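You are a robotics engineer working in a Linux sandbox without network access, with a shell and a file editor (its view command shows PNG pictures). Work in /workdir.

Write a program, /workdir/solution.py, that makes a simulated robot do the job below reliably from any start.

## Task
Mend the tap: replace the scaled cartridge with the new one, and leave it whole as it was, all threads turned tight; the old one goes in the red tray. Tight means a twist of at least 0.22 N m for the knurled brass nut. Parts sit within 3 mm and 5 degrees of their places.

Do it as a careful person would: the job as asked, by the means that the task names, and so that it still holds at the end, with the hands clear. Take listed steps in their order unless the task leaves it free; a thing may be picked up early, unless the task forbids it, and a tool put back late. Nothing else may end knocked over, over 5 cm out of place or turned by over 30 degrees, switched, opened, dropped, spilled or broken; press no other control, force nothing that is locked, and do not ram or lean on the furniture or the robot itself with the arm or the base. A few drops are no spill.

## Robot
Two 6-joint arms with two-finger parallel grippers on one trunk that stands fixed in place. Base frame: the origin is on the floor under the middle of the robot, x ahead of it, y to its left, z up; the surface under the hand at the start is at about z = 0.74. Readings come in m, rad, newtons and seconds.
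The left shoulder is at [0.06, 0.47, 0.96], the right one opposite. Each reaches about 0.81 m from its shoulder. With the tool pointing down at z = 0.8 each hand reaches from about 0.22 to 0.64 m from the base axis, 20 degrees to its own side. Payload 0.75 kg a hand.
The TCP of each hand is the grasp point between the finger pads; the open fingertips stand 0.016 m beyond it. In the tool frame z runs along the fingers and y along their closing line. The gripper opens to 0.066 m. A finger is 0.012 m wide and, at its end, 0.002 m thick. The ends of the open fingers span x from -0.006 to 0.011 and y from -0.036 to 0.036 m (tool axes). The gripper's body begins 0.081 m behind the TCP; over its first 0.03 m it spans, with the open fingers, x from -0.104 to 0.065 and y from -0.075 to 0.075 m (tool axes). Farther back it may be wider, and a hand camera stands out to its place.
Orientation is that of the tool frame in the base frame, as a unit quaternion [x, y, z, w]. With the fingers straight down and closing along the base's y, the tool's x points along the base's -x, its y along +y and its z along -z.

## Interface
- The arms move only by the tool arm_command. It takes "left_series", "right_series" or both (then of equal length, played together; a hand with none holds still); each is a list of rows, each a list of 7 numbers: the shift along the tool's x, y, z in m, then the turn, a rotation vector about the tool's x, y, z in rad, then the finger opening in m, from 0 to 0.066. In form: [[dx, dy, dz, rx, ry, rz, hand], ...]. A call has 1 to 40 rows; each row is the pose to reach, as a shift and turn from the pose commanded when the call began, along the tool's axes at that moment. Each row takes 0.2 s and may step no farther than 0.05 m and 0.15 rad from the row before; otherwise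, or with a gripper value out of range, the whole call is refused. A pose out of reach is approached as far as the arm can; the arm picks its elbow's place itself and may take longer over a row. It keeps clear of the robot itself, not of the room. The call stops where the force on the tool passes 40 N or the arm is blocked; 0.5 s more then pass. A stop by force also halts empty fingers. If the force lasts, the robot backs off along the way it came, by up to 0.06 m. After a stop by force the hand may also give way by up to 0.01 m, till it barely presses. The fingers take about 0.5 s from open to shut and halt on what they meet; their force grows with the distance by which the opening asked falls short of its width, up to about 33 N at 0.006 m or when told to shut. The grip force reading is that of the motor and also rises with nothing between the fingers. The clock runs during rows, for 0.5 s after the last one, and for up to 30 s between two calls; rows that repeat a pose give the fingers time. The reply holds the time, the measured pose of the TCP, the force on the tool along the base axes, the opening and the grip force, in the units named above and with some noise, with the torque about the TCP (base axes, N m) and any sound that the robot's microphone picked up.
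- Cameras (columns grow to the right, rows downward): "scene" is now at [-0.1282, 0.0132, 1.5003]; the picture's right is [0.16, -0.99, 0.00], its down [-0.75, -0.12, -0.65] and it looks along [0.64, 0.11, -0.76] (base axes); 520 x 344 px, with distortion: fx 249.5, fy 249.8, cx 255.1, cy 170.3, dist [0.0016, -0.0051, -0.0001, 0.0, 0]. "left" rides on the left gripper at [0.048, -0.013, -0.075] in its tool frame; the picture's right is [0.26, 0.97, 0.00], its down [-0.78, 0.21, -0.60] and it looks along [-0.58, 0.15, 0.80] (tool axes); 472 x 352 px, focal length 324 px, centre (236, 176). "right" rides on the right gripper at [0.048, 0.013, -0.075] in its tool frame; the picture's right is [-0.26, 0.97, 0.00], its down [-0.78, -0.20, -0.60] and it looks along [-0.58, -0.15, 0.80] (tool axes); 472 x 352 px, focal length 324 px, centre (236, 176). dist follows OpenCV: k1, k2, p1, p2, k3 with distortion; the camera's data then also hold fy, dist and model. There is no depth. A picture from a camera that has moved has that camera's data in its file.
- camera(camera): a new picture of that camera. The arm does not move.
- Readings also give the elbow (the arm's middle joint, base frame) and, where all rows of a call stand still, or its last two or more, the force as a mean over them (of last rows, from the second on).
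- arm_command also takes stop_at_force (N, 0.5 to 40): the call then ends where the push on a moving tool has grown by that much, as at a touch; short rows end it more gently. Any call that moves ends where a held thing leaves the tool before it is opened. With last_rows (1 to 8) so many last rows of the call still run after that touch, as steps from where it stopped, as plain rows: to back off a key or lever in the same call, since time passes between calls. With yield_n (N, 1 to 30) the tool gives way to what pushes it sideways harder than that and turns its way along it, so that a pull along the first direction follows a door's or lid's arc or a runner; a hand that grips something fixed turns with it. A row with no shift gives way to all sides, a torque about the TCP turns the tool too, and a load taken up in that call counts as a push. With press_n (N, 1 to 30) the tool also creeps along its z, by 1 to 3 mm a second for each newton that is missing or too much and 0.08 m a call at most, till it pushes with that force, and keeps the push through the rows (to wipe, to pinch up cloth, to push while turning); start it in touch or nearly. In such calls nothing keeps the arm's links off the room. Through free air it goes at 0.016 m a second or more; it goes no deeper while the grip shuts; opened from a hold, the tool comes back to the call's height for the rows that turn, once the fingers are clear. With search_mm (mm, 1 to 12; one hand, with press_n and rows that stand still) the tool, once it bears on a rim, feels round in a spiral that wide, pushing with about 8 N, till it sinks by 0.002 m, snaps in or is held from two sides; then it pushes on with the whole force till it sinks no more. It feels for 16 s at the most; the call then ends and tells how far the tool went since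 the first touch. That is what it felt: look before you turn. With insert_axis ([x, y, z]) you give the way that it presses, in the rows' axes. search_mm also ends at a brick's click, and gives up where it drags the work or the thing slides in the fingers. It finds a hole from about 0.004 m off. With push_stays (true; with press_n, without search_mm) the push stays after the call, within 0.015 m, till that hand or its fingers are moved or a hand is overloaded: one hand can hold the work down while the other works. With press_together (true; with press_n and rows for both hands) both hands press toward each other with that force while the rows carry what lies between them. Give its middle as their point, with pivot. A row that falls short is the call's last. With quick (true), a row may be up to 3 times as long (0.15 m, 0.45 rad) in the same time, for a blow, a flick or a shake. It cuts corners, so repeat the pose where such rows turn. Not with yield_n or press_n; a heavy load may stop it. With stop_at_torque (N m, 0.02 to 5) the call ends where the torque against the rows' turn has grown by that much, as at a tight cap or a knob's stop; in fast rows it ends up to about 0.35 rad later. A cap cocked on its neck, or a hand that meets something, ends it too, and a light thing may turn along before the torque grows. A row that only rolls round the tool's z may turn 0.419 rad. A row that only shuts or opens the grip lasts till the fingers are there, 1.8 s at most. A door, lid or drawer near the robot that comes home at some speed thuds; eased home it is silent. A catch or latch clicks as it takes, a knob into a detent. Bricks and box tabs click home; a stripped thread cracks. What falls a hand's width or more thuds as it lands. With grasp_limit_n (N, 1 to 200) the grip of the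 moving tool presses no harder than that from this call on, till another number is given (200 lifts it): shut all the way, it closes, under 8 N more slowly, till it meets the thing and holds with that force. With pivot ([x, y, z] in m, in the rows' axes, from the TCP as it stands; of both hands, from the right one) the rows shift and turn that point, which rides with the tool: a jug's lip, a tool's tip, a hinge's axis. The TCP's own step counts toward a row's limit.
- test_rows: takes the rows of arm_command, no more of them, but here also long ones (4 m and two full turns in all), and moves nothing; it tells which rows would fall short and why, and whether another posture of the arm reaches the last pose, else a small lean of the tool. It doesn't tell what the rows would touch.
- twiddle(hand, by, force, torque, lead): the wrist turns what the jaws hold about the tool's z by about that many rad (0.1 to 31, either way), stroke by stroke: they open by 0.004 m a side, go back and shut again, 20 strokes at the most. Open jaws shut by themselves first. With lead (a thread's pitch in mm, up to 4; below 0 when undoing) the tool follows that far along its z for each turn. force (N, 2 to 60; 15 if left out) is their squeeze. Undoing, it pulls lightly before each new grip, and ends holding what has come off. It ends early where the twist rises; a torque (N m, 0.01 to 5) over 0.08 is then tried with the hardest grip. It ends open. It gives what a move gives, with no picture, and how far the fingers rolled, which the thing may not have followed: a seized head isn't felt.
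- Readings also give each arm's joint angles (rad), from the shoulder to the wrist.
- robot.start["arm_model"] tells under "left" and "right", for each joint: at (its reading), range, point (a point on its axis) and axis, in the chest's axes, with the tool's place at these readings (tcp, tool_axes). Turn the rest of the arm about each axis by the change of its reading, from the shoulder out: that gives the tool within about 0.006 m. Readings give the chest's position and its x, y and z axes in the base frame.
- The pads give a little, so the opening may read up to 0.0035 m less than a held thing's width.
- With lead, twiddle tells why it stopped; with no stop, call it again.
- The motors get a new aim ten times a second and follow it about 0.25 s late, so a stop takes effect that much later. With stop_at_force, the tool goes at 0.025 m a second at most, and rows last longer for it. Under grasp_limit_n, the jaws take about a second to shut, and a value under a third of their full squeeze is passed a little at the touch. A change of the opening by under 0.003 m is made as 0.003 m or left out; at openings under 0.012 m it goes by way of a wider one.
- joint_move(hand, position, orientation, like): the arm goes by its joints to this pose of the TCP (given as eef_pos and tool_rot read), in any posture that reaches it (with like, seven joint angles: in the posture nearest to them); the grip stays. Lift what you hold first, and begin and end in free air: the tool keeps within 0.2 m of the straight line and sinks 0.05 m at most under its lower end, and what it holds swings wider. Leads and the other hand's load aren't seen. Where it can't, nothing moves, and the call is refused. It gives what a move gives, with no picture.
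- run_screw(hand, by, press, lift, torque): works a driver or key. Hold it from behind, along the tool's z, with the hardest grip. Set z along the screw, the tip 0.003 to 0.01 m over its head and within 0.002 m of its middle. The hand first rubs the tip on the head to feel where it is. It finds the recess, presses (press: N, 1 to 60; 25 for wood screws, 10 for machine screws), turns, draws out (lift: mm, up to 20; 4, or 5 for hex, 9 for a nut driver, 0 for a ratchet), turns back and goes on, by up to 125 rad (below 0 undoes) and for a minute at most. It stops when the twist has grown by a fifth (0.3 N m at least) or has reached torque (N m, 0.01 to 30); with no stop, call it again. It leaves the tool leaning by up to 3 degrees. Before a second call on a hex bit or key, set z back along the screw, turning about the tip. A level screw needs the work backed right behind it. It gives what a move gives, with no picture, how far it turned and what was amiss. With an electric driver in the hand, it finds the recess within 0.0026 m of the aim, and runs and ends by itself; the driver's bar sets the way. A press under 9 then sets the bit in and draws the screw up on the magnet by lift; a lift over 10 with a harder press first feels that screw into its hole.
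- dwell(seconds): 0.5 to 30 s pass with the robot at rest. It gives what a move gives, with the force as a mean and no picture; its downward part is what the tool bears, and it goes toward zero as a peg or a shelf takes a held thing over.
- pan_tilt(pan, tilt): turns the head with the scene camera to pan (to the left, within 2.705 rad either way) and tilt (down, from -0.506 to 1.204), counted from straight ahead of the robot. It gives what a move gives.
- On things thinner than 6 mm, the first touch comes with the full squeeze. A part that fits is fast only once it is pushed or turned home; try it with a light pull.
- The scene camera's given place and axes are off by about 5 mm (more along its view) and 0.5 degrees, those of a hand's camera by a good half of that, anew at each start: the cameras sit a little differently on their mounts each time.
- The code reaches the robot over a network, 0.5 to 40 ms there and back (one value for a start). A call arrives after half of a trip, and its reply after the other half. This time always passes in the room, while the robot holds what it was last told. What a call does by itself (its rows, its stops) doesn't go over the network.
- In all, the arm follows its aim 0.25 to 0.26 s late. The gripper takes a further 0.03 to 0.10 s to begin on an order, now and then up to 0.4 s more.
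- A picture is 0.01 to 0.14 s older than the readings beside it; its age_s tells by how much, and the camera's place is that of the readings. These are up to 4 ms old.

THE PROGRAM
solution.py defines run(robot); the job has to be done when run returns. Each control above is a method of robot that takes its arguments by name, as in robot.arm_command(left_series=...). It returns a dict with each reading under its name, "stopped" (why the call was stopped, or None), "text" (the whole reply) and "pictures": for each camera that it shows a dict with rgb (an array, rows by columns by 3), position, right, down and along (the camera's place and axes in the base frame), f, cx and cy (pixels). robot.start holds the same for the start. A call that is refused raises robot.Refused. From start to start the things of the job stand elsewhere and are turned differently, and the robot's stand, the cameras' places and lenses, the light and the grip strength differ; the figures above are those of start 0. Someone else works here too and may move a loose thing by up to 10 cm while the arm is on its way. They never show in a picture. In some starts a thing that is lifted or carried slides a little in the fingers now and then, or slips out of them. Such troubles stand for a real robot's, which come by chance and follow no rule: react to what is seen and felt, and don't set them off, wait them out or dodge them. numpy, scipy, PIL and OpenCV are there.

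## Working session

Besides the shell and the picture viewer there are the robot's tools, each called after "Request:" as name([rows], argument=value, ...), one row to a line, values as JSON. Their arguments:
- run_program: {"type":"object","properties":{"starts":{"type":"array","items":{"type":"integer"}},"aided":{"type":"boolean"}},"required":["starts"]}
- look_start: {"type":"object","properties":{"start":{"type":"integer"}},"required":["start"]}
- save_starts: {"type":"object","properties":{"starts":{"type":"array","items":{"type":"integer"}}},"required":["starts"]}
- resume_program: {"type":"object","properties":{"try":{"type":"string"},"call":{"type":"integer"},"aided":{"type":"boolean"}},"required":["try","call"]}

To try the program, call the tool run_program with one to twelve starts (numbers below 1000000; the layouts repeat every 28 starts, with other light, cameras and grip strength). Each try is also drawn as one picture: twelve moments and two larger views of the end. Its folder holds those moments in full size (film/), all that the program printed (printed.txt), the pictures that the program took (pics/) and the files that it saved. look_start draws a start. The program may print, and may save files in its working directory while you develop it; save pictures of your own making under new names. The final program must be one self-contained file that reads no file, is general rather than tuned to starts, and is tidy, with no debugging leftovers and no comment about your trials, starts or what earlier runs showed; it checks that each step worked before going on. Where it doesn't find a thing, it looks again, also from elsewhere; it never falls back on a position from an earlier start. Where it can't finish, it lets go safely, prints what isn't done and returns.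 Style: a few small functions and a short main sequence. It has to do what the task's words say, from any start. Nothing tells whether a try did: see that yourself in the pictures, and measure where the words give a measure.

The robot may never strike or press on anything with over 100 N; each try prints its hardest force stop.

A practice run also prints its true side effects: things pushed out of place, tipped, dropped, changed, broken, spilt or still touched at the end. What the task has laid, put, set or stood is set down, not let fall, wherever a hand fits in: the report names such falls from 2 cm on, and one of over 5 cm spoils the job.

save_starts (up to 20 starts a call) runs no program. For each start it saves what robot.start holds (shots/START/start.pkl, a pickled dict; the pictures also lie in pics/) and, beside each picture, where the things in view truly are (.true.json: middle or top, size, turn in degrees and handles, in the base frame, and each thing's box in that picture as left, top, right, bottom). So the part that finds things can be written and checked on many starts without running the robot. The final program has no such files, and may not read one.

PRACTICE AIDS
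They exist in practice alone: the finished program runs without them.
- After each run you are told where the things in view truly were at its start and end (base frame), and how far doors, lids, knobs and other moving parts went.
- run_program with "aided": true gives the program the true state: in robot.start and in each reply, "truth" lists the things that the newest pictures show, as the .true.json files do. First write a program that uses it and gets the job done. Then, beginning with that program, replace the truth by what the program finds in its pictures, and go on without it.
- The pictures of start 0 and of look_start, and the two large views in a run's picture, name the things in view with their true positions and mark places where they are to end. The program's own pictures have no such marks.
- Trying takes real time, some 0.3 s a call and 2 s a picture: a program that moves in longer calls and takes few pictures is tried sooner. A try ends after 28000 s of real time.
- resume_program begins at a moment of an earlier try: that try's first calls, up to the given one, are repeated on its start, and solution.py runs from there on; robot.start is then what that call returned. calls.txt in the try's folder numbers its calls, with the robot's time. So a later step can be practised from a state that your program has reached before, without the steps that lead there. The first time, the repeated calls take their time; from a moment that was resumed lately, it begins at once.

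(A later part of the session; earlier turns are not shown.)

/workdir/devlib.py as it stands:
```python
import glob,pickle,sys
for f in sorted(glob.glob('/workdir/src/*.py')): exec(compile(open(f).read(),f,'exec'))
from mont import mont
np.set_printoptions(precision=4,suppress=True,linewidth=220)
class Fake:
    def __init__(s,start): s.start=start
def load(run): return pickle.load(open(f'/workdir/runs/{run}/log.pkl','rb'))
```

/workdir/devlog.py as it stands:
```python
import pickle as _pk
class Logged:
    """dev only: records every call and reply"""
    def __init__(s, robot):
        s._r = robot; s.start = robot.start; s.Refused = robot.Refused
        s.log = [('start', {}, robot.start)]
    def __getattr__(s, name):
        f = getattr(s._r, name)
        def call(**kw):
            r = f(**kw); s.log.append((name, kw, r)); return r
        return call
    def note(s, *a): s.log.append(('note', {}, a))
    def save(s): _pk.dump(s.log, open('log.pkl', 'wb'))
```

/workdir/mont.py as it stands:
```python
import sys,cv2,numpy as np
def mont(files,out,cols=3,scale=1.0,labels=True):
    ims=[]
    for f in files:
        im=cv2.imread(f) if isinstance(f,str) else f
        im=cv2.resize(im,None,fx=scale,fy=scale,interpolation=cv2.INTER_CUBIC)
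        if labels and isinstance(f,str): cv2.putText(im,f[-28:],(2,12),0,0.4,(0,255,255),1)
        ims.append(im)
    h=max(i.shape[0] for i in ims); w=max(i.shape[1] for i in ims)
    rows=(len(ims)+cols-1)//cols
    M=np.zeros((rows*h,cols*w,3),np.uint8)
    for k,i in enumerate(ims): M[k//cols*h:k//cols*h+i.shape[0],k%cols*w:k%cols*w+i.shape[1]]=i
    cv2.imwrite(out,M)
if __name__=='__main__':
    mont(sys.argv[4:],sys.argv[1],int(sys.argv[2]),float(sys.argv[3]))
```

```bash
cd /workdir && ls && wc -l src/*.py devlog.py devlib.py exp1.py && cat src/a_geom.py src/b_arm.py
```

```text
arm1.py
dev1.py
dev2.py
dev3.py
dev4.py
dev5.py
dev6.py
dev7.py
devlib.py
devlog.py
exp1.py
fit1.pkl
fit2.pkl
kin.py
lib0.py
mont.py
pics
runs
shots
solution.py
src
start0
tab.py
tab2.py
v
   67 src/a_geom.py
  167 src/b_arm.py
   89 src/c_view.py
  138 src/d_calib.py
   13 devlog.py
    7 devlib.py
   27 exp1.py
  508 total
import cv2
import numpy as np
from scipy.ndimage import map_coordinates
from scipy.optimize import least_squares
from scipy.spatial.transform import Rotation

# ---------------------------------------------------------------- geometry

DOWN = np.diag([-1.0, 1.0, -1.0])
UP = np.array([0.0, 0.0, 1.0])


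class Failed(Exception):
    """A step did not work and cannot be put right."""


def rot(v):
    return cv2.Rodrigues(np.asarray(v, float))[0]


def rotvec(R):
    return Rotation.from_matrix(R).as_rotvec()


def turn(angle):
    return rot(angle * UP)


def pose(p=(0, 0, 0), R=np.eye(3)):
    T = np.eye(4)
    T[:3, :3], T[:3, 3] = R, p
    return T


def inv(T):
    return pose(-T[:3, :3].T @ T[:3, 3], T[:3, :3].T)


def apply(T, points):
    return np.asarray(points) @ T[:3, :3].T + T[:3, 3]


def shifted(T, d):
    return pose(T[:3, 3] + d, T[:3, :3])


def wrap(angle):
    return (angle + np.pi) % (2 * np.pi) - np.pi


def bearing(v):
    return np.arctan2(v[1], v[0])


def norm(v):
    return np.linalg.norm(v, axis=-1)


def hand_rot(yaw, lean=0.0):
    """Fingers down, closing line level; the camera looks towards yaw and the tips lean that way."""
    return turn(yaw) @ rot([0, -lean, 0]) @ DOWN


def hand_yaw(T):
    return bearing(T[:3, 1]) - np.pi / 2


# ---------------------------------------------------------------- arms

JOINTS = [0, 1, 3, 4, 5, 6]
OPEN = 0.066
WRIST = 0.1997       # wrist centre to TCP
REACH = 0.6025       # shoulder to wrist centre, with the elbow still a little bent


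class Arm:
    """One arm. Poses are true TCP poses in the tap's frame, once calibrate() has fitted the model."""

    def __init__(self, robot, side):
        self.robot, self.side = robot, side
        model, chest = robot.start['arm_model'][side], np.array(robot.start['chest position'])
        self.at, self.limits = np.array(model['at'])[JOINTS], np.array(model['range'])[JOINTS]
        self.axes = np.array(model['axis'])[JOINTS]
        self.axes /= norm(self.axes)[:, None]
        self.points = np.array(model['point'])[JOINTS] + chest
        self.tcp = pose(model['tcp'] + chest, Rotation.from_matrix(np.transpose(model['tool_axes'])).as_matrix())
        self.given_mount = inv(self.tcp) @ camera_pose(robot.start['pictures'][side])
        self.mount, self.offsets, self.base = self.given_mount, np.zeros(6), np.eye(4)
        self.grip, self.way = OPEN, np.ones(6)
        self.read(robot.start)
        self.command = self.reading

    def forward(self, q):
        """TCP pose in the base frame, and its Jacobian."""
        T, axes, points = np.eye(4), [], []
        for axis, point, angle in zip(self.axes, self.points, q - self.at):
            axes.append(T[:3, :3] @ axis)
            points.append(apply(T, point))
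            R = rot(axis * angle)
            T = T @ pose(point - R @ point, R)
        T = T @ self.tcp
        return T, np.vstack([np.cross(axes, T[:3, 3] - points).T, np.transpose(axes)])

    def inverse(self, goal, q):
        for _ in range(40):
            T, J = self.forward(q)
            error = np.r_[goal[:3, 3] - T[:3, 3], rotvec(goal[:3, :3] @ T[:3, :3].T)]
            if np.abs(error).max() < 2e-6:
                break
            step = np.linalg.solve(J.T @ J + 1e-6 * np.eye(6), J.T @ error)
            q = q + step * min(1, 0.3 / np.abs(step).max())
            q[2] = max(q[2], 0.25)
        return q

    def true_pose(self, q):
        return self.base @ self.forward(q + self.offsets)[0]

    def joints_for(self, goal, near):
        return self.inverse(inv(self.base) @ goal, near + self.offsets) - self.offsets

    @property
    def pose(self):
        return self.true_pose(self.q)

    @property
    def shoulder(self):
        return apply(self.base, self.points[1])

    def roll_of(self, T):
        """How far the hand is turned from the plane of the arm."""
        return wrap(hand_yaw(T) - bearing(T[:3, 3] - self.shoulder))

    def reaches(self, T):
        wrist = T[:3, 3] - WRIST * T[:3, 2] - self.shoulder
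        return norm(wrist) < REACH and norm(wrist[:2]) > 0.15 and abs(self.roll_of(T)) < 2.9

    def read(self, reply):
        self.reply = reply
        value = lambda name: np.array(reply[f'{self.side}_{name}'])
        self.reading = pose(value('eef_pos'), Rotation.from_quat(value('tool_rot')).as_matrix())
        self.q = self.inverse(self.reading, value('joint angles')[JOINTS])
        self.width = float(value('grip_width'))
        self.force = self.base[:3, :3] @ value('contact_force')
        self.torque = self.base[:3, :3] @ value('ft_torque')

    def lag(self, q):
        """By how much the command must lead each joint, against its friction and the arm's weight."""
        out = norm((self.forward(q)[0][:3, 3] - self.points[1])[:2]) - 0.55
        ahead = [0.0025, -0.005 - 0.025 * out, -0.004, 0.0025, 0.0045, 0.0033]
        back = [-0.0025, -0.050 - 0.084 * out, -0.014, -0.0025, -0.0035, -0.0033]
        return np.where(self.way > 0, ahead, back)

    def send(self, commands, grips=None, **options):
        """Play commanded poses (base frame, as the motors count). False if the robot stopped the call."""
        rows = []
        for k, T in enumerate(commands):
            step = inv(self.command) @ T
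            rows.append([*step[:3, 3].tolist(), *rotvec(step[:3, :3]).tolist(), grips[k] if grips else self.grip])
        self.read(self.robot.arm_command(**{self.side + '_series': rows}, **options))
        self.command = self.reading if self.reply['stopped'] else commands[-1]
        return not self.reply['stopped']

    def follow(self, path, rest=1, **options):
        """Go through true poses, one per row, with the joints' friction made up for."""
        q, last, commands = self.q, self.command, []
        for goal in path:
            step = self.joints_for(goal, q) - q
            q = q + step
            self.way = np.where(np.abs(step) > 0.0007, np.sign(step), self.way)
            commands += between(last, self.forward(q + self.lag(q))[0], 0.045, 0.14)
            last = commands[-1]
        commands += [last] * rest
        return all(self.send(commands[k:k + 40], **options) for k in range(0, len(commands), 40))

    def line(self, start, goal, step):
        """Poses on the straight way, with the wrist rolling within its range."""
        spin = wrap(bearing(goal[:3, 3] - self.shoulder) - bearing(start[:3, 3] - self.shoulder))
        spin += self.roll_of(goal) - self.roll_of(start)
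        tilt = rotvec(goal[:3, :3] @ (turn(spin) @ start[:3, :3]).T)
        way = goal[:3, 3] - start[:3, 3]
        n = int(max(norm(way) / step, np.hypot(spin, norm(tilt)) / 0.125)) + 1
        return [pose(start[:3, 3] + way * t, rot(tilt * t) @ turn(spin * t) @ start[:3, :3])
                for t in np.arange(1, n + 1) / n]

    def go(self, *goals, step=0.025, **options):
        path = [self.pose]
        for goal in goals:
            path += self.line(path[-1], goal, step)
        return self.follow(path[1:], **options)

    def settle(self, goal, within=0.0005):
        """Trim the command till the hand stands at the goal; the stiff shoulder is left alone if it can be."""
        for _ in range(6):
            here = self.pose
            if norm(goal[:3, 3] - here[:3, 3]) < within and norm(rotvec(goal[:3, :3] @ here[:3, :3].T)) < 0.012:
                return True
            step = self.joints_for(goal, self.q) - self.q
            if abs(step[1]) < 0.008:
                J = self.forward(self.q)[1] * np.array([1, 1, 1, 0.03, 0.03, 0.03])[:, None]
                step = np.insert(np.linalg.lstsq(np.delete(J, 1, 1), J @ step, rcond=None)[0], 1, 0)
            before = self.lag(self.q)
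            self.way = np.where(np.abs(step) > 0.0005, np.sign(step), self.way)
            q = self.inverse(self.command, self.q) + step + 0.8 * (self.lag(self.q) - before)
            commands = between(self.command, self.forward(q)[0], 0.045, 0.14)
            if not self.send(commands + commands[-1:]):
                break
        return False

    def set_grip(self, width, **options):
        self.grip = width
        self.send([self.command] * 3, **options)

    def jump(self, goal):
        """A free move by the joints; it also tells us exactly what the command is."""
        q = self.joints_for(goal, self.q)
        T = self.forward(q)[0]
        self.read(self.robot.joint_move(hand=self.side, position=T[:3, 3].tolist(), like=np.insert(q, 2, 0).tolist(),
                                        orientation=Rotation.from_matrix(T[:3, :3]).as_quat().tolist()))
        self.command = T

    def look(self):
        picture = self.robot.camera(camera=self.side)['pictures'][self.side]
        view = View(picture)
        view.q = self.inverse(view.pose @ inv(self.given_mount), self.q)
        view.pose = self.true_pose(view.q) @ self.mount
        return view


def between(start, goal, step, angle):
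    way, spin = goal[:3, 3] - start[:3, 3], rotvec(goal[:3, :3] @ start[:3, :3].T)
    n = int(max(norm(way) / step, norm(spin) / angle)) + 1
    return [pose(start[:3, 3] + way * t, rot(spin * t) @ start[:3, :3]) for t in np.arange(1, n + 1) / n]
```

```bash
cd /workdir && cat src/c_view.py src/d_calib.py devlog.py devlib.py exp1.py dev7.py tab2.py mont.py
```

```text
# ---------------------------------------------------------------- pictures

def camera_pose(picture):
    axes = np.c_[picture['right'], picture['down'], picture['along']]
    return pose(picture['position'], Rotation.from_matrix(axes).as_matrix())


class View:
    """A picture with its camera's pose."""

    def __init__(self, picture):
        self.rgb = np.asarray(picture['rgb'], np.float32)
        self.pose = camera_pose(picture)
        self.focal = np.array([picture['f'], picture.get('fy', picture['f'])])
        self.centre = np.array([picture['cx'], picture['cy']]) - 0.5
        self.dist = picture.get('dist', (0, 0))

    def project(self, points, camera=None):
        p = apply(inv(self.pose if camera is None else camera), points)
        xy = np.clip(p[..., :2] / np.maximum(p[..., 2:], 1e-3), -2, 2)
        r2 = (xy * xy).sum(-1, keepdims=True)
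        return xy * (1 + self.dist[0] * r2 + self.dist[1] * r2 ** 2) * self.focal + self.centre

    def on_level(self, pixel, z):
        """Where a pixel's ray meets the level z."""
        ray = self.pose[:3, :3] @ np.r_[(pixel - self.centre) / self.focal, 1]
        return self.pose[:3, 3] + ray * (z - self.pose[2, 3]) / ray[2]

    def colours(self, pixels):
        """Colours at an array of pixels; black outside the picture."""
        flat = [pixels[..., 1], pixels[..., 0]]
        return np.stack([map_coordinates(self.rgb[..., k], flat, order=1) for k in range(3)], -1)


def level_grid(centre, half, cell, z):
    steps = np.arange(-round(half / cell), round(half / cell) + 1) * cell
    x, y = np.meshgrid(centre[0] + steps, centre[1] + steps, indexing='ij')
    return np.stack([x, y, np.full_like(x, z)], -1)


def hues(rgb):
    """Logarithms of red over blue and red over green, and the brightness."""
    log = np.log(rgb + 4)
    return log[..., 0] - log[..., 2], log[..., 0] - log[..., 1], rgb.mean(-1)


def is_mat(rgb):
    warm, red, bright = hues(rgb)
    return (warm < 0.02) & (warm > -0.7) & (red > -0.4) & (red < 0.06) & (bright > 25)


def is_wood(rgb):
    warm, red, bright = hues(rgb)
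    return (warm > 0.35) & (red > 0.08) & (red < 0.55) & (bright > 40)


def is_red(rgb):
    warm, red, bright = hues(rgb)
    return (red > 0.6) & (warm > 0.6) & (bright > 20)


def is_blue(rgb):
    warm, red, bright = hues(rgb)
    return (warm < -0.7) & (warm - red < -0.33) & (bright > 15)


def normals(view, points, outward, along):
    """Pixels of contour points and the contour's outward normals in the picture."""
    pixels = view.project(points)
    tangent = view.project(points + 1e-4 * along) - pixels
    normal = np.c_[tangent[:, 1], -tangent[:, 0]] / (norm(tangent)[:, None] + 1e-12)
    side = ((view.project(points + 1e-4 * outward) - pixels) * normal).sum(1)
    return pixels, normal * np.where(side < 0, -1, 1)[:, None]


def profiles(view, pixels, normal, span):
    """Colours across a contour, every half pixel from inside to outside."""
    steps = np.arange(-2 * span, 2 * span + 1) / 2
    return steps, view.colours(pixels[:, None] + normal[:, None] * steps[:, None])


def peak_offsets(steps, strength):
    """Place of each row's highest peak, finer than the steps."""
    best = strength.argmax(1)
    near = np.abs(np.arange(len(steps)) - best[:, None]) <= 4
    weight = np.clip(strength - 0.4 * strength.max(1, keepdims=True), 0, None) * near + 1e-9 * near
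    return weight @ steps / weight.sum(1)


# ---------------------------------------------------------------- finding the tap, calibrating on it

TABLE = 0.74
BOARD = np.array([0.05, 0.075, 0.009])                                  # half depth, half width, height
DOTS = np.array([[-0.0114, 0.004, 0.1358], [-0.0114, -0.004, 0.1358]])   # red and blue, on the lever


def find_board(view):
    """Rough pose of the tap in the base frame: a wooden rectangle of its size with mat all round."""
    cell = 0.004
    grid = level_grid((0.42, 0), 0.5, cell, TABLE + 0.005)
    rgb = view.colours(view.project(grid))
    wood, mat = is_wood(rgb).astype(np.float32), is_mat(rgb).astype(np.float32)
    best = (0, None)
    for yaw in np.radians(np.arange(-80, 81, 2.5)):
        x, y, _ = np.moveaxis(np.abs(level_grid((0, 0), 0.12, cell, 0) @ turn(yaw)), -1, 0)
        wings = (x < BOARD[0]) & (y < BOARD[1]) & (y > 0.025)
        around = (x < BOARD[0] + 0.015) & (y < BOARD[1] + 0.015) & (y > 0.025) & ~wings
        score = (cv2.filter2D(wood, -1, (wings / wings.sum()).astype(np.float32))
                 * cv2.filter2D(mat - 0.5 * wood, -1, (around / around.sum()).astype(np.float32)))
        if score.max() > best[0]:
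            best = (score.max(), pose([*grid.reshape(-1, 3)[score.argmax(), :2], TABLE], turn(yaw)))
    return best[1] if best[0] > 0.3 else None


def board_outline(camera):
    """Points on the board's silhouette, with their outward and along directions."""
    rows = []
    for outward in np.array([[1, 0, 0], [0, 1, 0], [-1, 0, 0], [0, -1, 0.0]]):
        along = np.cross(UP, outward)
        middle = outward * BOARD
        if (camera[:3, 3] - middle) @ outward < 0:
            middle[2] = BOARD[2]
        rows += [(middle + t * along * BOARD, outward, along) for t in np.linspace(-0.9, 0.9, 24)]
    return np.moveaxis(np.array(rows), 1, 0)


def board_edges(view, span):
    """Model points, and the pixels and normals where wood truly meets mat near them."""
    points, outward, along = board_outline(view.pose)
    pixels, normal = normals(view, points, outward, along)
    steps, rgb = profiles(view, pixels, normal, span + 3)
    warmth = rgb[..., 0] - rgb[..., 2]
    border = is_wood(rgb[:, :-12]) & is_mat(rgb[:, 12:])
    strength = (warmth[:, 4:-8] - warmth[:, 8:-4]) * border
    seen = strength.max(1) > 15
    found = pixels + normal * peak_offsets(steps[6:-6], strength)[:, None]
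    return points[seen], found[seen], normal[seen]


def lever_dots(view):
    """Model points and pixels of the lever's dots, each twice, with a normal for either direction."""
    found = []
    for point, sign in zip(DOTS, (1, -1)):
        pixel = view.project(point)
        size = view.focal[0] * 0.002 / norm(point - view.pose[:3, 3])
        patch = pixel + level_grid((0, 0), 2.2 * size, 0.5, 0)[..., :2]
        rgb = view.colours(patch)
        tint = sign * (rgb[..., 0] - rgb[..., 2])
        tint -= np.median(tint)
        weight = np.clip(tint - 0.5 * tint.max(), 0, None)
        if tint.max() > 30 and rgb.min() > 0:
            middle = (patch * weight[..., None]).sum((0, 1)) / weight.sum()
            found += [(point, middle, normal) for normal in 3 * np.eye(2)]
    return [np.array([f[k] for f in found]).reshape(-1, n) for k, n in enumerate((3, 2, 2))]


def fit_model(arm, views, spans):
    """Fit joint offsets, camera mount and tap pose so that all views agree with the tap's known shape."""
    base = arm.base

    def take(x):
        arm.offsets = x[:6]
        arm.mount = arm.given_mount @ pose(x[6:9], rot(x[9:12]))
        arm.base = pose(x[12:15], turn(x[15])) @ base
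        for view in views:
            view.pose = arm.true_pose(view.q) @ arm.mount

    def misfit(x):
        take(x)
        return np.concatenate([((view.project(points) - pixels) * normal).sum(1)
                               for view, (points, pixels, normal) in zip(views, marks)] + [0.5 * x / spread])

    spread = np.repeat([0.02, 0.01, 0.04, 0.003, 0.005, 0.02, 0.1], [1, 2, 3, 3, 3, 3, 1])
    mount = inv(arm.given_mount) @ arm.mount
    x = np.r_[arm.offsets, mount[:3, 3], rotvec(mount[:3, :3]), np.zeros(4)]
    take(x)
    for span in spans:
        marks = [board_edges(view, span) for view in views]
        if span <= 3:
            marks = [[np.r_[a, b] for a, b in zip(mark, lever_dots(view))] for mark, view in zip(marks, views)]
        x = least_squares(misfit, x, x_scale=spread, loss='soft_l1', f_scale=max(0.4, span / 10), max_nfev=15).x
        errors = np.abs(misfit(x)[:-16])
    return (errors < 1).sum() / len(views), np.median(errors) if len(errors) else np.inf


def view_pose(arm, target, yaw, distance, tip=0.0):
    """A hand pose that has the target between its fingers in the picture, leant back till it is in reach."""
    R = hand_rot(yaw, tip)
    ray = -arm.mount[:3, 3] / norm(arm.mount[:3, 3])
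    across = np.cross(target - arm.shoulder, UP)
    for lean in np.arange(0, 1.0, 0.04):
        leant = rot(lean * across / norm(across)) @ R
        T = pose(target - leant @ (arm.mount[:3, 3] + distance * ray), leant)
        if arm.reaches(shifted(T, 0.01 * UP)):
            return T
    return None


def calibrate(arm):
    """Look at the tap from several sides and fit the arm's model to the pictures."""
    radial, views = bearing(-arm.shoulder), []
    for attempt in range(3):
        for side, distance, tip in ((0, 0.33, -0.15), (-0.7, 0.3, 0), (-1.4, 0.3, -0.2), (-1.0, 0.24, -0.4),
                                    (-0.2, 0.24, -0.35), (0.7, 0.25, -0.3), (1.4, 0.3, -0.2), (0.8, 0.31, 0.05)):
            T = view_pose(arm, 0.04 * UP, radial + side + 0.2 * attempt, distance, tip)
            if T is not None and T[2, 3] > 0.19:
                arm.go(T, rest=2)
                views.append(arm.look())
                if len(views) in (1, 3):
                    fit_model(arm, views, (30, 15, 8))
        edges, error = fit_model(arm, views, (20, 10, 5, 3, 2))
        print('calib', arm.side, len(views), edges, error, np.degrees(arm.offsets).round(2), (inv(arm.given_mount) @ arm.mount)[:3, 3].round(4), inv(arm.base)[:3, 3].round(4))
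        if edges > 25 and error < 0.4:
            return
    raise Failed(f'the {arm.side} hand camera cannot be matched to the tap')


def park_pose(arm):
    return arm.base @ pose([0.26, 0.9 * arm.points[1][1], 1.07], DOWN)


def survey(robot, pan=0.0, tilt=0.95):
    robot.pan_tilt(pan=pan, tilt=tilt)
    robot.dwell(seconds=0.5)
    return View(robot.camera(camera='scene')['pictures']['scene'])


import pickle as _pk
class Logged:
    """dev only: records every call and reply"""
    def __init__(s, robot):
        s._r = robot; s.start = robot.start; s.Refused = robot.Refused
        s.log = [('start', {}, robot.start)]
    def __getattr__(s, name):
        f = getattr(s._r, name)
        def call(**kw):
            r = f(**kw); s.log.append((name, kw, r)); return r
        return call
    def note(s, *a): s.log.append(('note', {}, a))
    def save(s): _pk.dump(s.log, open('log.pkl', 'wb'))
import glob,pickle,sys
for f in sorted(glob.glob('/workdir/src/*.py')): exec(compile(open(f).read(),f,'exec'))
from mont import mont
np.set_printoptions(precision=4,suppress=True,linewidth=220)
class Fake:
    def __init__(s,start): s.start=start
def load(run): return pickle.load(open(f'/workdir/runs/{run}/log.pkl','rb'))
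def run(robot):
    robot = Logged(robot)
    try: main(robot)
    finally: robot.save()
def st(a,tag='',goal=None):
    T=a.pose
    o=f"{tag} t{a.reply['t']} p{(T[:3,3]*1000).round(1)} tilt{np.degrees(T[:2,2]).round(1)} yaw{np.degrees(wrap(hand_yaw(T))):.1f} F{a.force.round(1)} M{a.torque.round(2)} w{a.width*1000:.1f} ff{a.reply[a.side+'_finger_force']}"
    if goal is not None: o+=f" err{((T[:3,3]-goal[:3,3])*1000).round(1)} {np.degrees(rotvec(T[:3,:3]@goal[:3,:3].T)).round(1)}"
    if a.reply['stopped']: o+=' STOP '+a.reply['stopped']
    extra=[l for l in a.reply['text'].split('\n') if not l.startswith(('t:','left_','right_','chest','head pan','left joints','right joints','stops so far'))]
    print(o,*extra)
def main(robot):
    arms=[Arm(robot,s) for s in ('left','right')]
    for a in arms: a.jump(park_pose(a))
    scene=survey(robot); tap=find_board(scene); print(tap[:3,3],np.degrees(bearing(tap[:3,0])))
    for a in arms: a.base=inv(tap)
    for a in arms:
        calibrate(a)
        if norm(a.shoulder[:2])<0.6:
            for z,x,y in ((0.2,0,0),(0.17,0,0),(0.19,0,0),(0.19,-0.1,0),(0.19,0,0),(0.165,0,0)):
                G=pose([x,y,z],hand_rot(0,0.0))
                for lean in np.arange(0,0.6,0.02):
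                    G=pose([x,y,z],hand_rot(0,lean))
                    if a.reaches(G): break
                a.go(G); st(a,'go',G); n=len(robot.log); ok=a.settle(G); st(a,f'settle {ok} {len(robot.log)-n}',G)
            a.go(shifted(G,[-0.05,0,0.03]))
        a.go(park_pose(a))
from devlib import *
import os
def outline(g,half):
    rows=[]
    for s in (-1,1):
        a,b,za,zb,sa,sb=g.reshape(2,6)[int(s*half>0)]
        y=s*abs(half); c=np.array([[a+sa*0.02,y,za-0.02],[a,y,za],[b,y,zb],[b-sb*0.02,y,zb-0.02]])
        for p,q,out in zip(c,c[1:],([1,0,0],[0,0,1],[-1,0,0])):
            rows+=[(p+t*(q-p),out,q-p) for t in np.linspace(0.15,0.85,6)]
    return np.moveaxis(np.array(rows,float),1,0)
def edges(v,g,half,span):
    P,O,A=outline(g,half); px,n=normals(v,P,O,A/norm(A)[:,None]); steps,rgb=profiles(v,px,n,span+1)
    b=np.log(rgb.mean(-1)+10); st=b[:,4:]-b[:,:-4]
    return px+n*peak_offsets(steps[2:-2],st)[:,None],n,st.max(1)
D=[]
for s in os.listdir('shots'):
    st=pickle.load(open(f'shots/{s}/start.pkl','rb'))
    for side in ('left','right'):
        a=Arm(Fake(st),side); v=View(st['pictures'][side]); v.m=a.given_mount; v.half=a.width/2*(1 if side=='left' else -1); v.t=np.zeros(3); v.side=side; v.s=s; D.append(v)
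g=np.array([0.0096,-0.0005,0.0143,0.0143,0.3,0.2]*2)
for it,span in enumerate((20,12,6,3,2,2)):
    for v in D:
        v.pose=shifted(v.m,v.t); v.e=edges(v,g,v.half,span)
    def res(v,g,t): return ((v.project(outline(g,v.half)[0],shifted(v.m,t))-v.e[0])*v.e[1]).sum(1)*(v.e[2]>0.25)
    for k in range(3):
        for v in D: v.t=least_squares(lambda t:np.r_[res(v,g,t),t/0.02],v.t,loss='cauchy',f_scale=max(0.4,span/8),x_scale=1e-3).x
        m=np.median([v.t for v in D],0); m[1]=0
        for v in D: v.t=v.t-m
        g=least_squares(lambda g:np.concatenate([res(v,g,v.t) for v in D]+[(g[[2,3,8,9]]-0.0143)*3000]),g,loss='cauchy',f_scale=max(0.4,span/8),x_scale=([1e-3]*4+[0.05]*2)*2).x
    R=np.array([res(v,g,v.t) for v in D]); print(g,np.median(np.abs(R)))
for side in ('left','right'):
    T=np.array([v.t for v in D if v.side==side])*1000; print(side,T.mean(0),T.std(0)); print(np.median([res(v,g,v.t) for v in D if v.side==side],0).round(1))
print([(v.s,v.side,(v.t*1000).round(1)) for v in D if v.s in('0','29','9')])
import json,glob,pickle,os,numpy as np
from kin import *
def truth(s):
    th={}
    for k in (s,s+28,s+56):
      for f in glob.glob(f'shots/{k}/pics/*.true.json'):
        for t in json.load(open(f))['things']:
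            if 'centre' in t: th[t['name']]=t
    return th
if __name__=='__main__':
  for s in range(28):
    th=truth(s); c=lambda n:np.array(th[n]['centre'][:2])
    yaw=np.radians(th['tap lever']['yaw']+90)
    o=f'{s:2d} '
    for n in ('chrome shroud','new cartridge','red tray'):
        o+=f"{n[:6]} L{np.linalg.norm(c(n)-[.06,.47]):.3f} R{np.linalg.norm(c(n)-[.06,-.47]):.3f} | "
    for n in ('new cartridge','red tray','leaflet'):
        if n in th: o+=f" {n[:5]}{(Rz(-yaw)[:2,:2]@(c(n)-c('chrome shroud'))).round(3)}"
    print(o)
import sys,cv2,numpy as np
def mont(files,out,cols=3,scale=1.0,labels=True):
    ims=[]
    for f in files:
        im=cv2.imread(f) if isinstance(f,str) else f
        im=cv2.resize(im,None,fx=scale,fy=scale,interpolation=cv2.INTER_CUBIC)
        if labels and isinstance(f,str): cv2.putText(im,f[-28:],(2,12),0,0.4,(0,255,255),1)
        ims.append(im)
    h=max(i.shape[0] for i in ims); w=max(i.shape[1] for i in ims)
    rows=(len(ims)+cols-1)//cols
    M=np.zeros((rows*h,cols*w,3),np.uint8)
    for k,i in enumerate(ims): M[k//cols*h:k//cols*h+i.shape[0],k%cols*w:k%cols*w+i.shape[1]]=i
    cv2.imwrite(out,M)
if __name__=='__main__':
    mont(sys.argv[4:],sys.argv[1],int(sys.argv[2]),float(sys.argv[3]))
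```

View /workdir/start0/pics/000_scene.png

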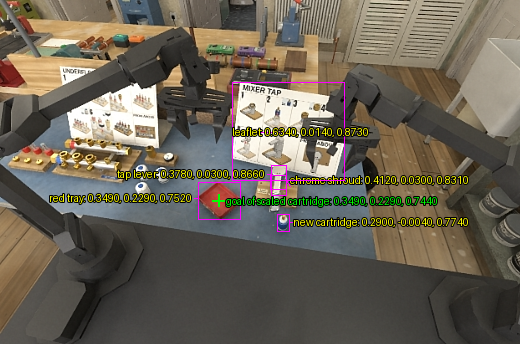

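```bash
cd /workdir && ls v runs runs/* | head -100; cat kin.py; python3 -c "
import pickle,json
s=pickle.load(open('shots/0/start.pkl','rb'))
print(s['arm_model'])
print(s['text'])
print(json.dumps(json.load(open('shots/0/pics/000_scene.true.json')))[:3000])
"
```

```text
runs:
002_start1
004_start0
005_start0
006_start0
007_start0
007_start29
008_start0
008_start29
008_start5
009_start0
009_start9

runs/002_start1:
pics

runs/004_start0:
calls.txt
film
film.png
pics
printed.txt
solution.py

runs/005_start0:
calls.txt
film
film.png
pics
printed.txt
solution.py

runs/006_start0:
calls.txt
film
film.png
log.pkl
pics
printed.txt
solution.py

runs/007_start0:
calls.txt
film
film.png
log.pkl
pics
printed.txt
solution.py

runs/007_start29:
calls.txt
film
film.png
log.pkl
pics
printed.txt
solution.py

runs/008_start0:
calls.txt
film
film.png
log.pkl
pics
printed.txt
solution.py

runs/008_start29:
calls.txt
film
film.png
log.pkl
pics
printed.txt
solution.py

runs/008_start5:
calls.txt
film
film.png
log.pkl
pics
printed.txt
solution.py

runs/009_start0:
calls.txt
film
film.png
log.pkl
pics
printed.txt
solution.py

runs/009_start9:
calls.txt
film
film.png
log.pkl
import numpy as np
from scipy.spatial.transform import Rotation as Rot
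DOWN = np.array([[-1.,0,0],[0,1,0],[0,0,-1]])
def rot(v):
    v=np.asarray(v,float); a=np.sqrt(v@v)
    if a<1e-12: return np.eye(3)
    x,y,z=v/a; K=np.array([[0,-z,y],[z,0,-x],[-y,x,0]])
    return np.eye(3)+np.sin(a)*K+(1-np.cos(a))*K@K
def rotvec(R): return Rot.from_matrix(R).as_rotvec()
def Rz(a): return rot([0,0,a])
def Ry(a): return rot([0,a,0])
def Rx(a): return rot([a,0,0])
def pose(p,R=np.eye(3)):
    T=np.eye(4); T[:3,:3]=R; T[:3,3]=p; return T
def inv(T): return pose(-T[:3,:3].T@T[:3,3],T[:3,:3].T)
J6=[0,1,3,4,5,6]
class Chain:
    def __init__(s,start,side):
        m=start['arm_model'][side]; chest=np.array(start['chest position'])
        s.at=np.array(m['at'])[J6]; s.range=np.array(m['range'])[J6]
        s.axis=np.array(m['axis'])[J6]; s.axis/=np.linalg.norm(s.axis,axis=1)[:,None]
        s.point=np.array(m['point'])[J6]+chest
        s.tool=pose(np.array(m['tcp'])+chest,Rot.from_matrix(np.array(m['tool_axes']).T).as_matrix())
    def fk(s,q,jac=False):
        T=np.eye(4); ax=[]; pt=[]
        for a,p,d in zip(s.axis,s.point,q-s.at):
            ax.append(T[:3,:3]@a); pt.append(T[:3,:3]@p+T[:3,3])
            R=rot(a*d); T=T@pose(p-R@p,R)
        T=T@s.tool
        if not jac: return T
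        ax=np.array(ax)
        return T,np.vstack([np.cross(ax,T[:3,3]-np.array(pt)).T,ax.T])
    def ik(s,G,q):
        q=np.array(q,float)
        for _ in range(40):
            T,J=s.fk(q,True)
            e=np.r_[G[:3,3]-T[:3,3],rotvec(G[:3,:3]@T[:3,:3].T)]
            if np.abs(e).max()<1e-6: return q
            d=np.linalg.solve(J.T@J+1e-6*np.eye(6),J.T@e)
            q+=d*min(1,0.4/np.abs(d).max())
        return None
def reading(r,side): return pose(r[side+'_eef_pos'],Rot.from_quat(r[side+'_tool_rot']).as_matrix())
{'left': {'at': [0.85504, -0.03194, 0.00017, 1.40674, 0.0014, 1.77709, 0.85416], 'range': [[-3.05433, 3.05433], [-1.81514, 1.22173], [0.0, 0.0], [0.03491, 3.10669], [-3.05433, 3.05433], [-1.8326, 2.19911], [-3.05433, 3.05433]], 'point': [[0.06, 0.47, -0.048], [0.06, 0.47, 0.0], [0.06, 0.47, 0.0], [0.0928, 0.4323, 0.3017], [0.2215, 0.2843, 0.3407], [0.2859, 0.2103, 0.3602], [0.2851, 0.211, 0.2554]], 'axis': [[0.0, 0.0, -1.0], [0.7546, 0.6562, 0.0], [0.0, 0.0, 0.0], [0.7546, 0.6562, 0.0], [-0.6437, 0.7401, -0.1947], [0.7547, 0.656, -0.0014], [0.0078, -0.0069, 0.9999]], 'slides': [False, False, False, False, False, False, False], 'tcp': [0.2844, 0.2116, 0.1604], 'tool_axes': [[-1.0, 0.0002, 0.007], [0.0003, 1.0, 0.0069], [-0.007, 0.0069, -1.0]]}, 'right': {'at': [1.0568, 0.32009, 0.0, 1.09101, 0.0007, 1.74515, 1.05523], 'range': [[-3.05433, 3.05433], [-1.81514, 1.22173], [0.0, 0.0], [0.03491, 3.10669], [-3.05433, 3.05433], [-1.8326, 2.19911], [-3.05433, 3.05433]], 'point': [[0.06, -0.47, -0.0481], [0.06, -0.47, 0.0], [0.06, -0.47, 0.0], [0.1342, -0.3386, 0.266], [0.2313, -0.1666, 0.2978], [0.2798, -0.0806, 0.3137], [0.279, -0.0819, 0.209]], 'axis': [[0.0, 0.0, 1.0], [-0.8708, 0.4916, 0.0], [0.0, 0.0, 0.0], [-0.8708, 0.4916, 0.0], [0.4854, 0.8598, 0.1589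], [-0.8709, 0.4915, 0.0008], [-0.0079, -0.0124, -0.9999]], 'slides': [False, False, False, False, False, False, False], 'tcp': [0.2783, -0.0831, 0.114], 'tool_axes': [[-1.0, -0.0009, 0.0071], [-0.0009, 0.9999, -0.0124], [-0.0071, -0.0124, -0.9999]]}}
t: 0.0
left_eef_pos: [0.2844, 0.2115, 1.1204]
left_tool_rot: [0.0, 1.0, 0.003, -0.003]
left_contact_force: [-0.6, -0.2, 0.4]
left_ft_torque: [0.03, -0.02, 0.0]
left_grip_width: 0.0661
left_finger_force: 0.1
left_joint angles: [0.855, -0.031, 0.0, 1.407, 0.002, 1.777, 0.853]
left_elbow: [0.0931, 0.4322, 1.2621]
right_eef_pos: [0.2784, -0.0831, 1.0739]
right_tool_rot: [0.0, 1.0, -0.006, -0.004]
right_contact_force: [0.2, 0.0, -0.4]
right_ft_torque: [0.0, 0.02, 0.04]
right_grip_width: 0.0661
right_finger_force: 0.1
right_joint angles: [1.058, 0.319, 0.0, 1.091, 0.0, 1.745, 1.056]
right_elbow: [0.134, -0.339, 1.226]
chest position: [0.0, -0.0001, 0.9602]
chest axes: [[1.0, -0.0002, 0.0], [0.0002, 1.0, 0.0], [0.0, 0.0, 1.0]]
head pan, tilt: [0.166, 0.86]
{"time_s": 0.0, "things": [{"name": "new cartridge", "centre": [0.29, -0.004, 0.774], "size": [0.035, 0.038, 0.068], "yaw": 75.0, "tilt": 0, "foot_top_z": [0.74, 0.808], "box": [277, 214, 289, 231]}, {"name": "chrome shroud", "centre": [0.412, 0.03, 0.831], "size": [0.052, 0.052, 0.041], "yaw": -90.0, "tilt": 0, "foot_top_z": [0.81, 0.851], "box": [270, 175, 286, 189]}, {"name": "tap lever", "centre": [0.378, 0.03, 0.866], "size": [0.048, 0.116, 0.025], "yaw": -90.0, "tilt": 0, "foot_top_z": [0.853, 0.878], "box": [271, 165, 286, 195]}, {"name": "red tray", "top": [0.349, 0.229, 0.744], "size": [0.112, 0.092], "yaw": -123.0}, {"name": "red tray", "centre": [0.349, 0.229, 0.752], "size": [0.12, 0.1, 0.025], "yaw": -123.0, "tilt": 0, "foot_top_z": [0.74, 0.765], "box": [198, 182,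 240, 219]}, {"name": "leaflet", "centre": [0.634, 0.014, 0.873], "size": [0.42, 0.193, 0.265], "yaw": -97.0, "tilt": 0, "foot_top_z": [0.74, 1.005], "box": [232, 82, 344, 180]}]}
```

```bash
cd /workdir && ls -la v; ls runs/00{4,5,6,7,9}_start0/pics | head -150
```

```text
total 3696
drwxr-xr-x 2 agent agent    4096 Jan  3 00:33 .
drwxr-xr-x 8 agent agent    4096 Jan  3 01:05 ..
-rw-r--r-- 1 agent agent 1534482 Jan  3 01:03 a.png
-rw-r--r-- 1 agent agent 2237982 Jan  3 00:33 b.png
runs/004_start0/pics:
000_left.json
000_left.png
000_right.json
000_right.png
000_scene.json
000_scene.png
003_right.json
003_right.png

runs/005_start0/pics:
000_left.json
000_left.png
000_right.json
000_right.png
000_scene.json
000_scene.png
002_left.json
002_left.png
006_left.json
006_left.png
008_left.json
008_left.png
011_left.json
011_left.png
014_left.json
014_left.png
017_left.json
017_left.png
019_left.json
019_left.png
023_left.json
023_left.png
025_left.json
025_left.png
028_left.json
028_left.png
030_left.json
030_left.png
032_left.json
032_left.png
036_left.json
036_left.png
038_left.json
038_left.png
040_left.json
040_left.png
044_scene.json
044_scene.png

runs/006_start0/pics:
000_left.json
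000_left.png
000_right.json
000_right.png
000_scene.json
000_scene.png

runs/007_start0/pics:
000_left.json
000_left.png
000_right.json
000_right.png
000_scene.json
000_scene.png
005_left.json
005_left.png
007_left.json
007_left.png
009_left.json
009_left.png
011_left.json
011_left.png
014_left.json
014_left.png
016_left.json
016_left.png
018_left.json
018_left.png
020_left.json
020_left.png
023_left.json
023_left.png
025_left.json
025_left.png
027_left.json
027_left.png
030_left.json
030_left.png
032_left.json
032_left.png
034_left.json
034_left.png
036_left.json
036_left.png
039_left.json
039_left.png
041_left.json
041_left.png
043_left.json
043_left.png
045_left.json
045_left.png
048_left.json
048_left.png
050_left.json
050_left.png
052_left.json
052_left.png
055_left.json
055_left.png
057_left.json
057_left.png
059_left.json
059_left.png
062_left.json
062_left.png
064_left.json
064_left.png
066_left.json
066_left.png
068_left.json
068_left.png
071_left.json
071_left.png
075_right.json
075_right.png
077_right.json
077_right.png
079_right.json
079_right.png
081_right.json
081_right.png
084_right.json
084_right.png
086_right.json
086_right.png
088_right.json
088_right.png
091_right.json
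091_right.png
093_right.json
093_right.png
095_right.json
095_right.png
098_right.json
098_right.png
100_right.json
100_right.png
102_right.json
```

```bash
cd /workdir && python3 mont.py v/a.png 4 0.8 runs/005_start0/pics/0{02,06,08,11,14,17,19,23,25,28,30,32,36,38,40}_left.png runs/004_start0/pics/003_right.png
```

```text
(no output)
```

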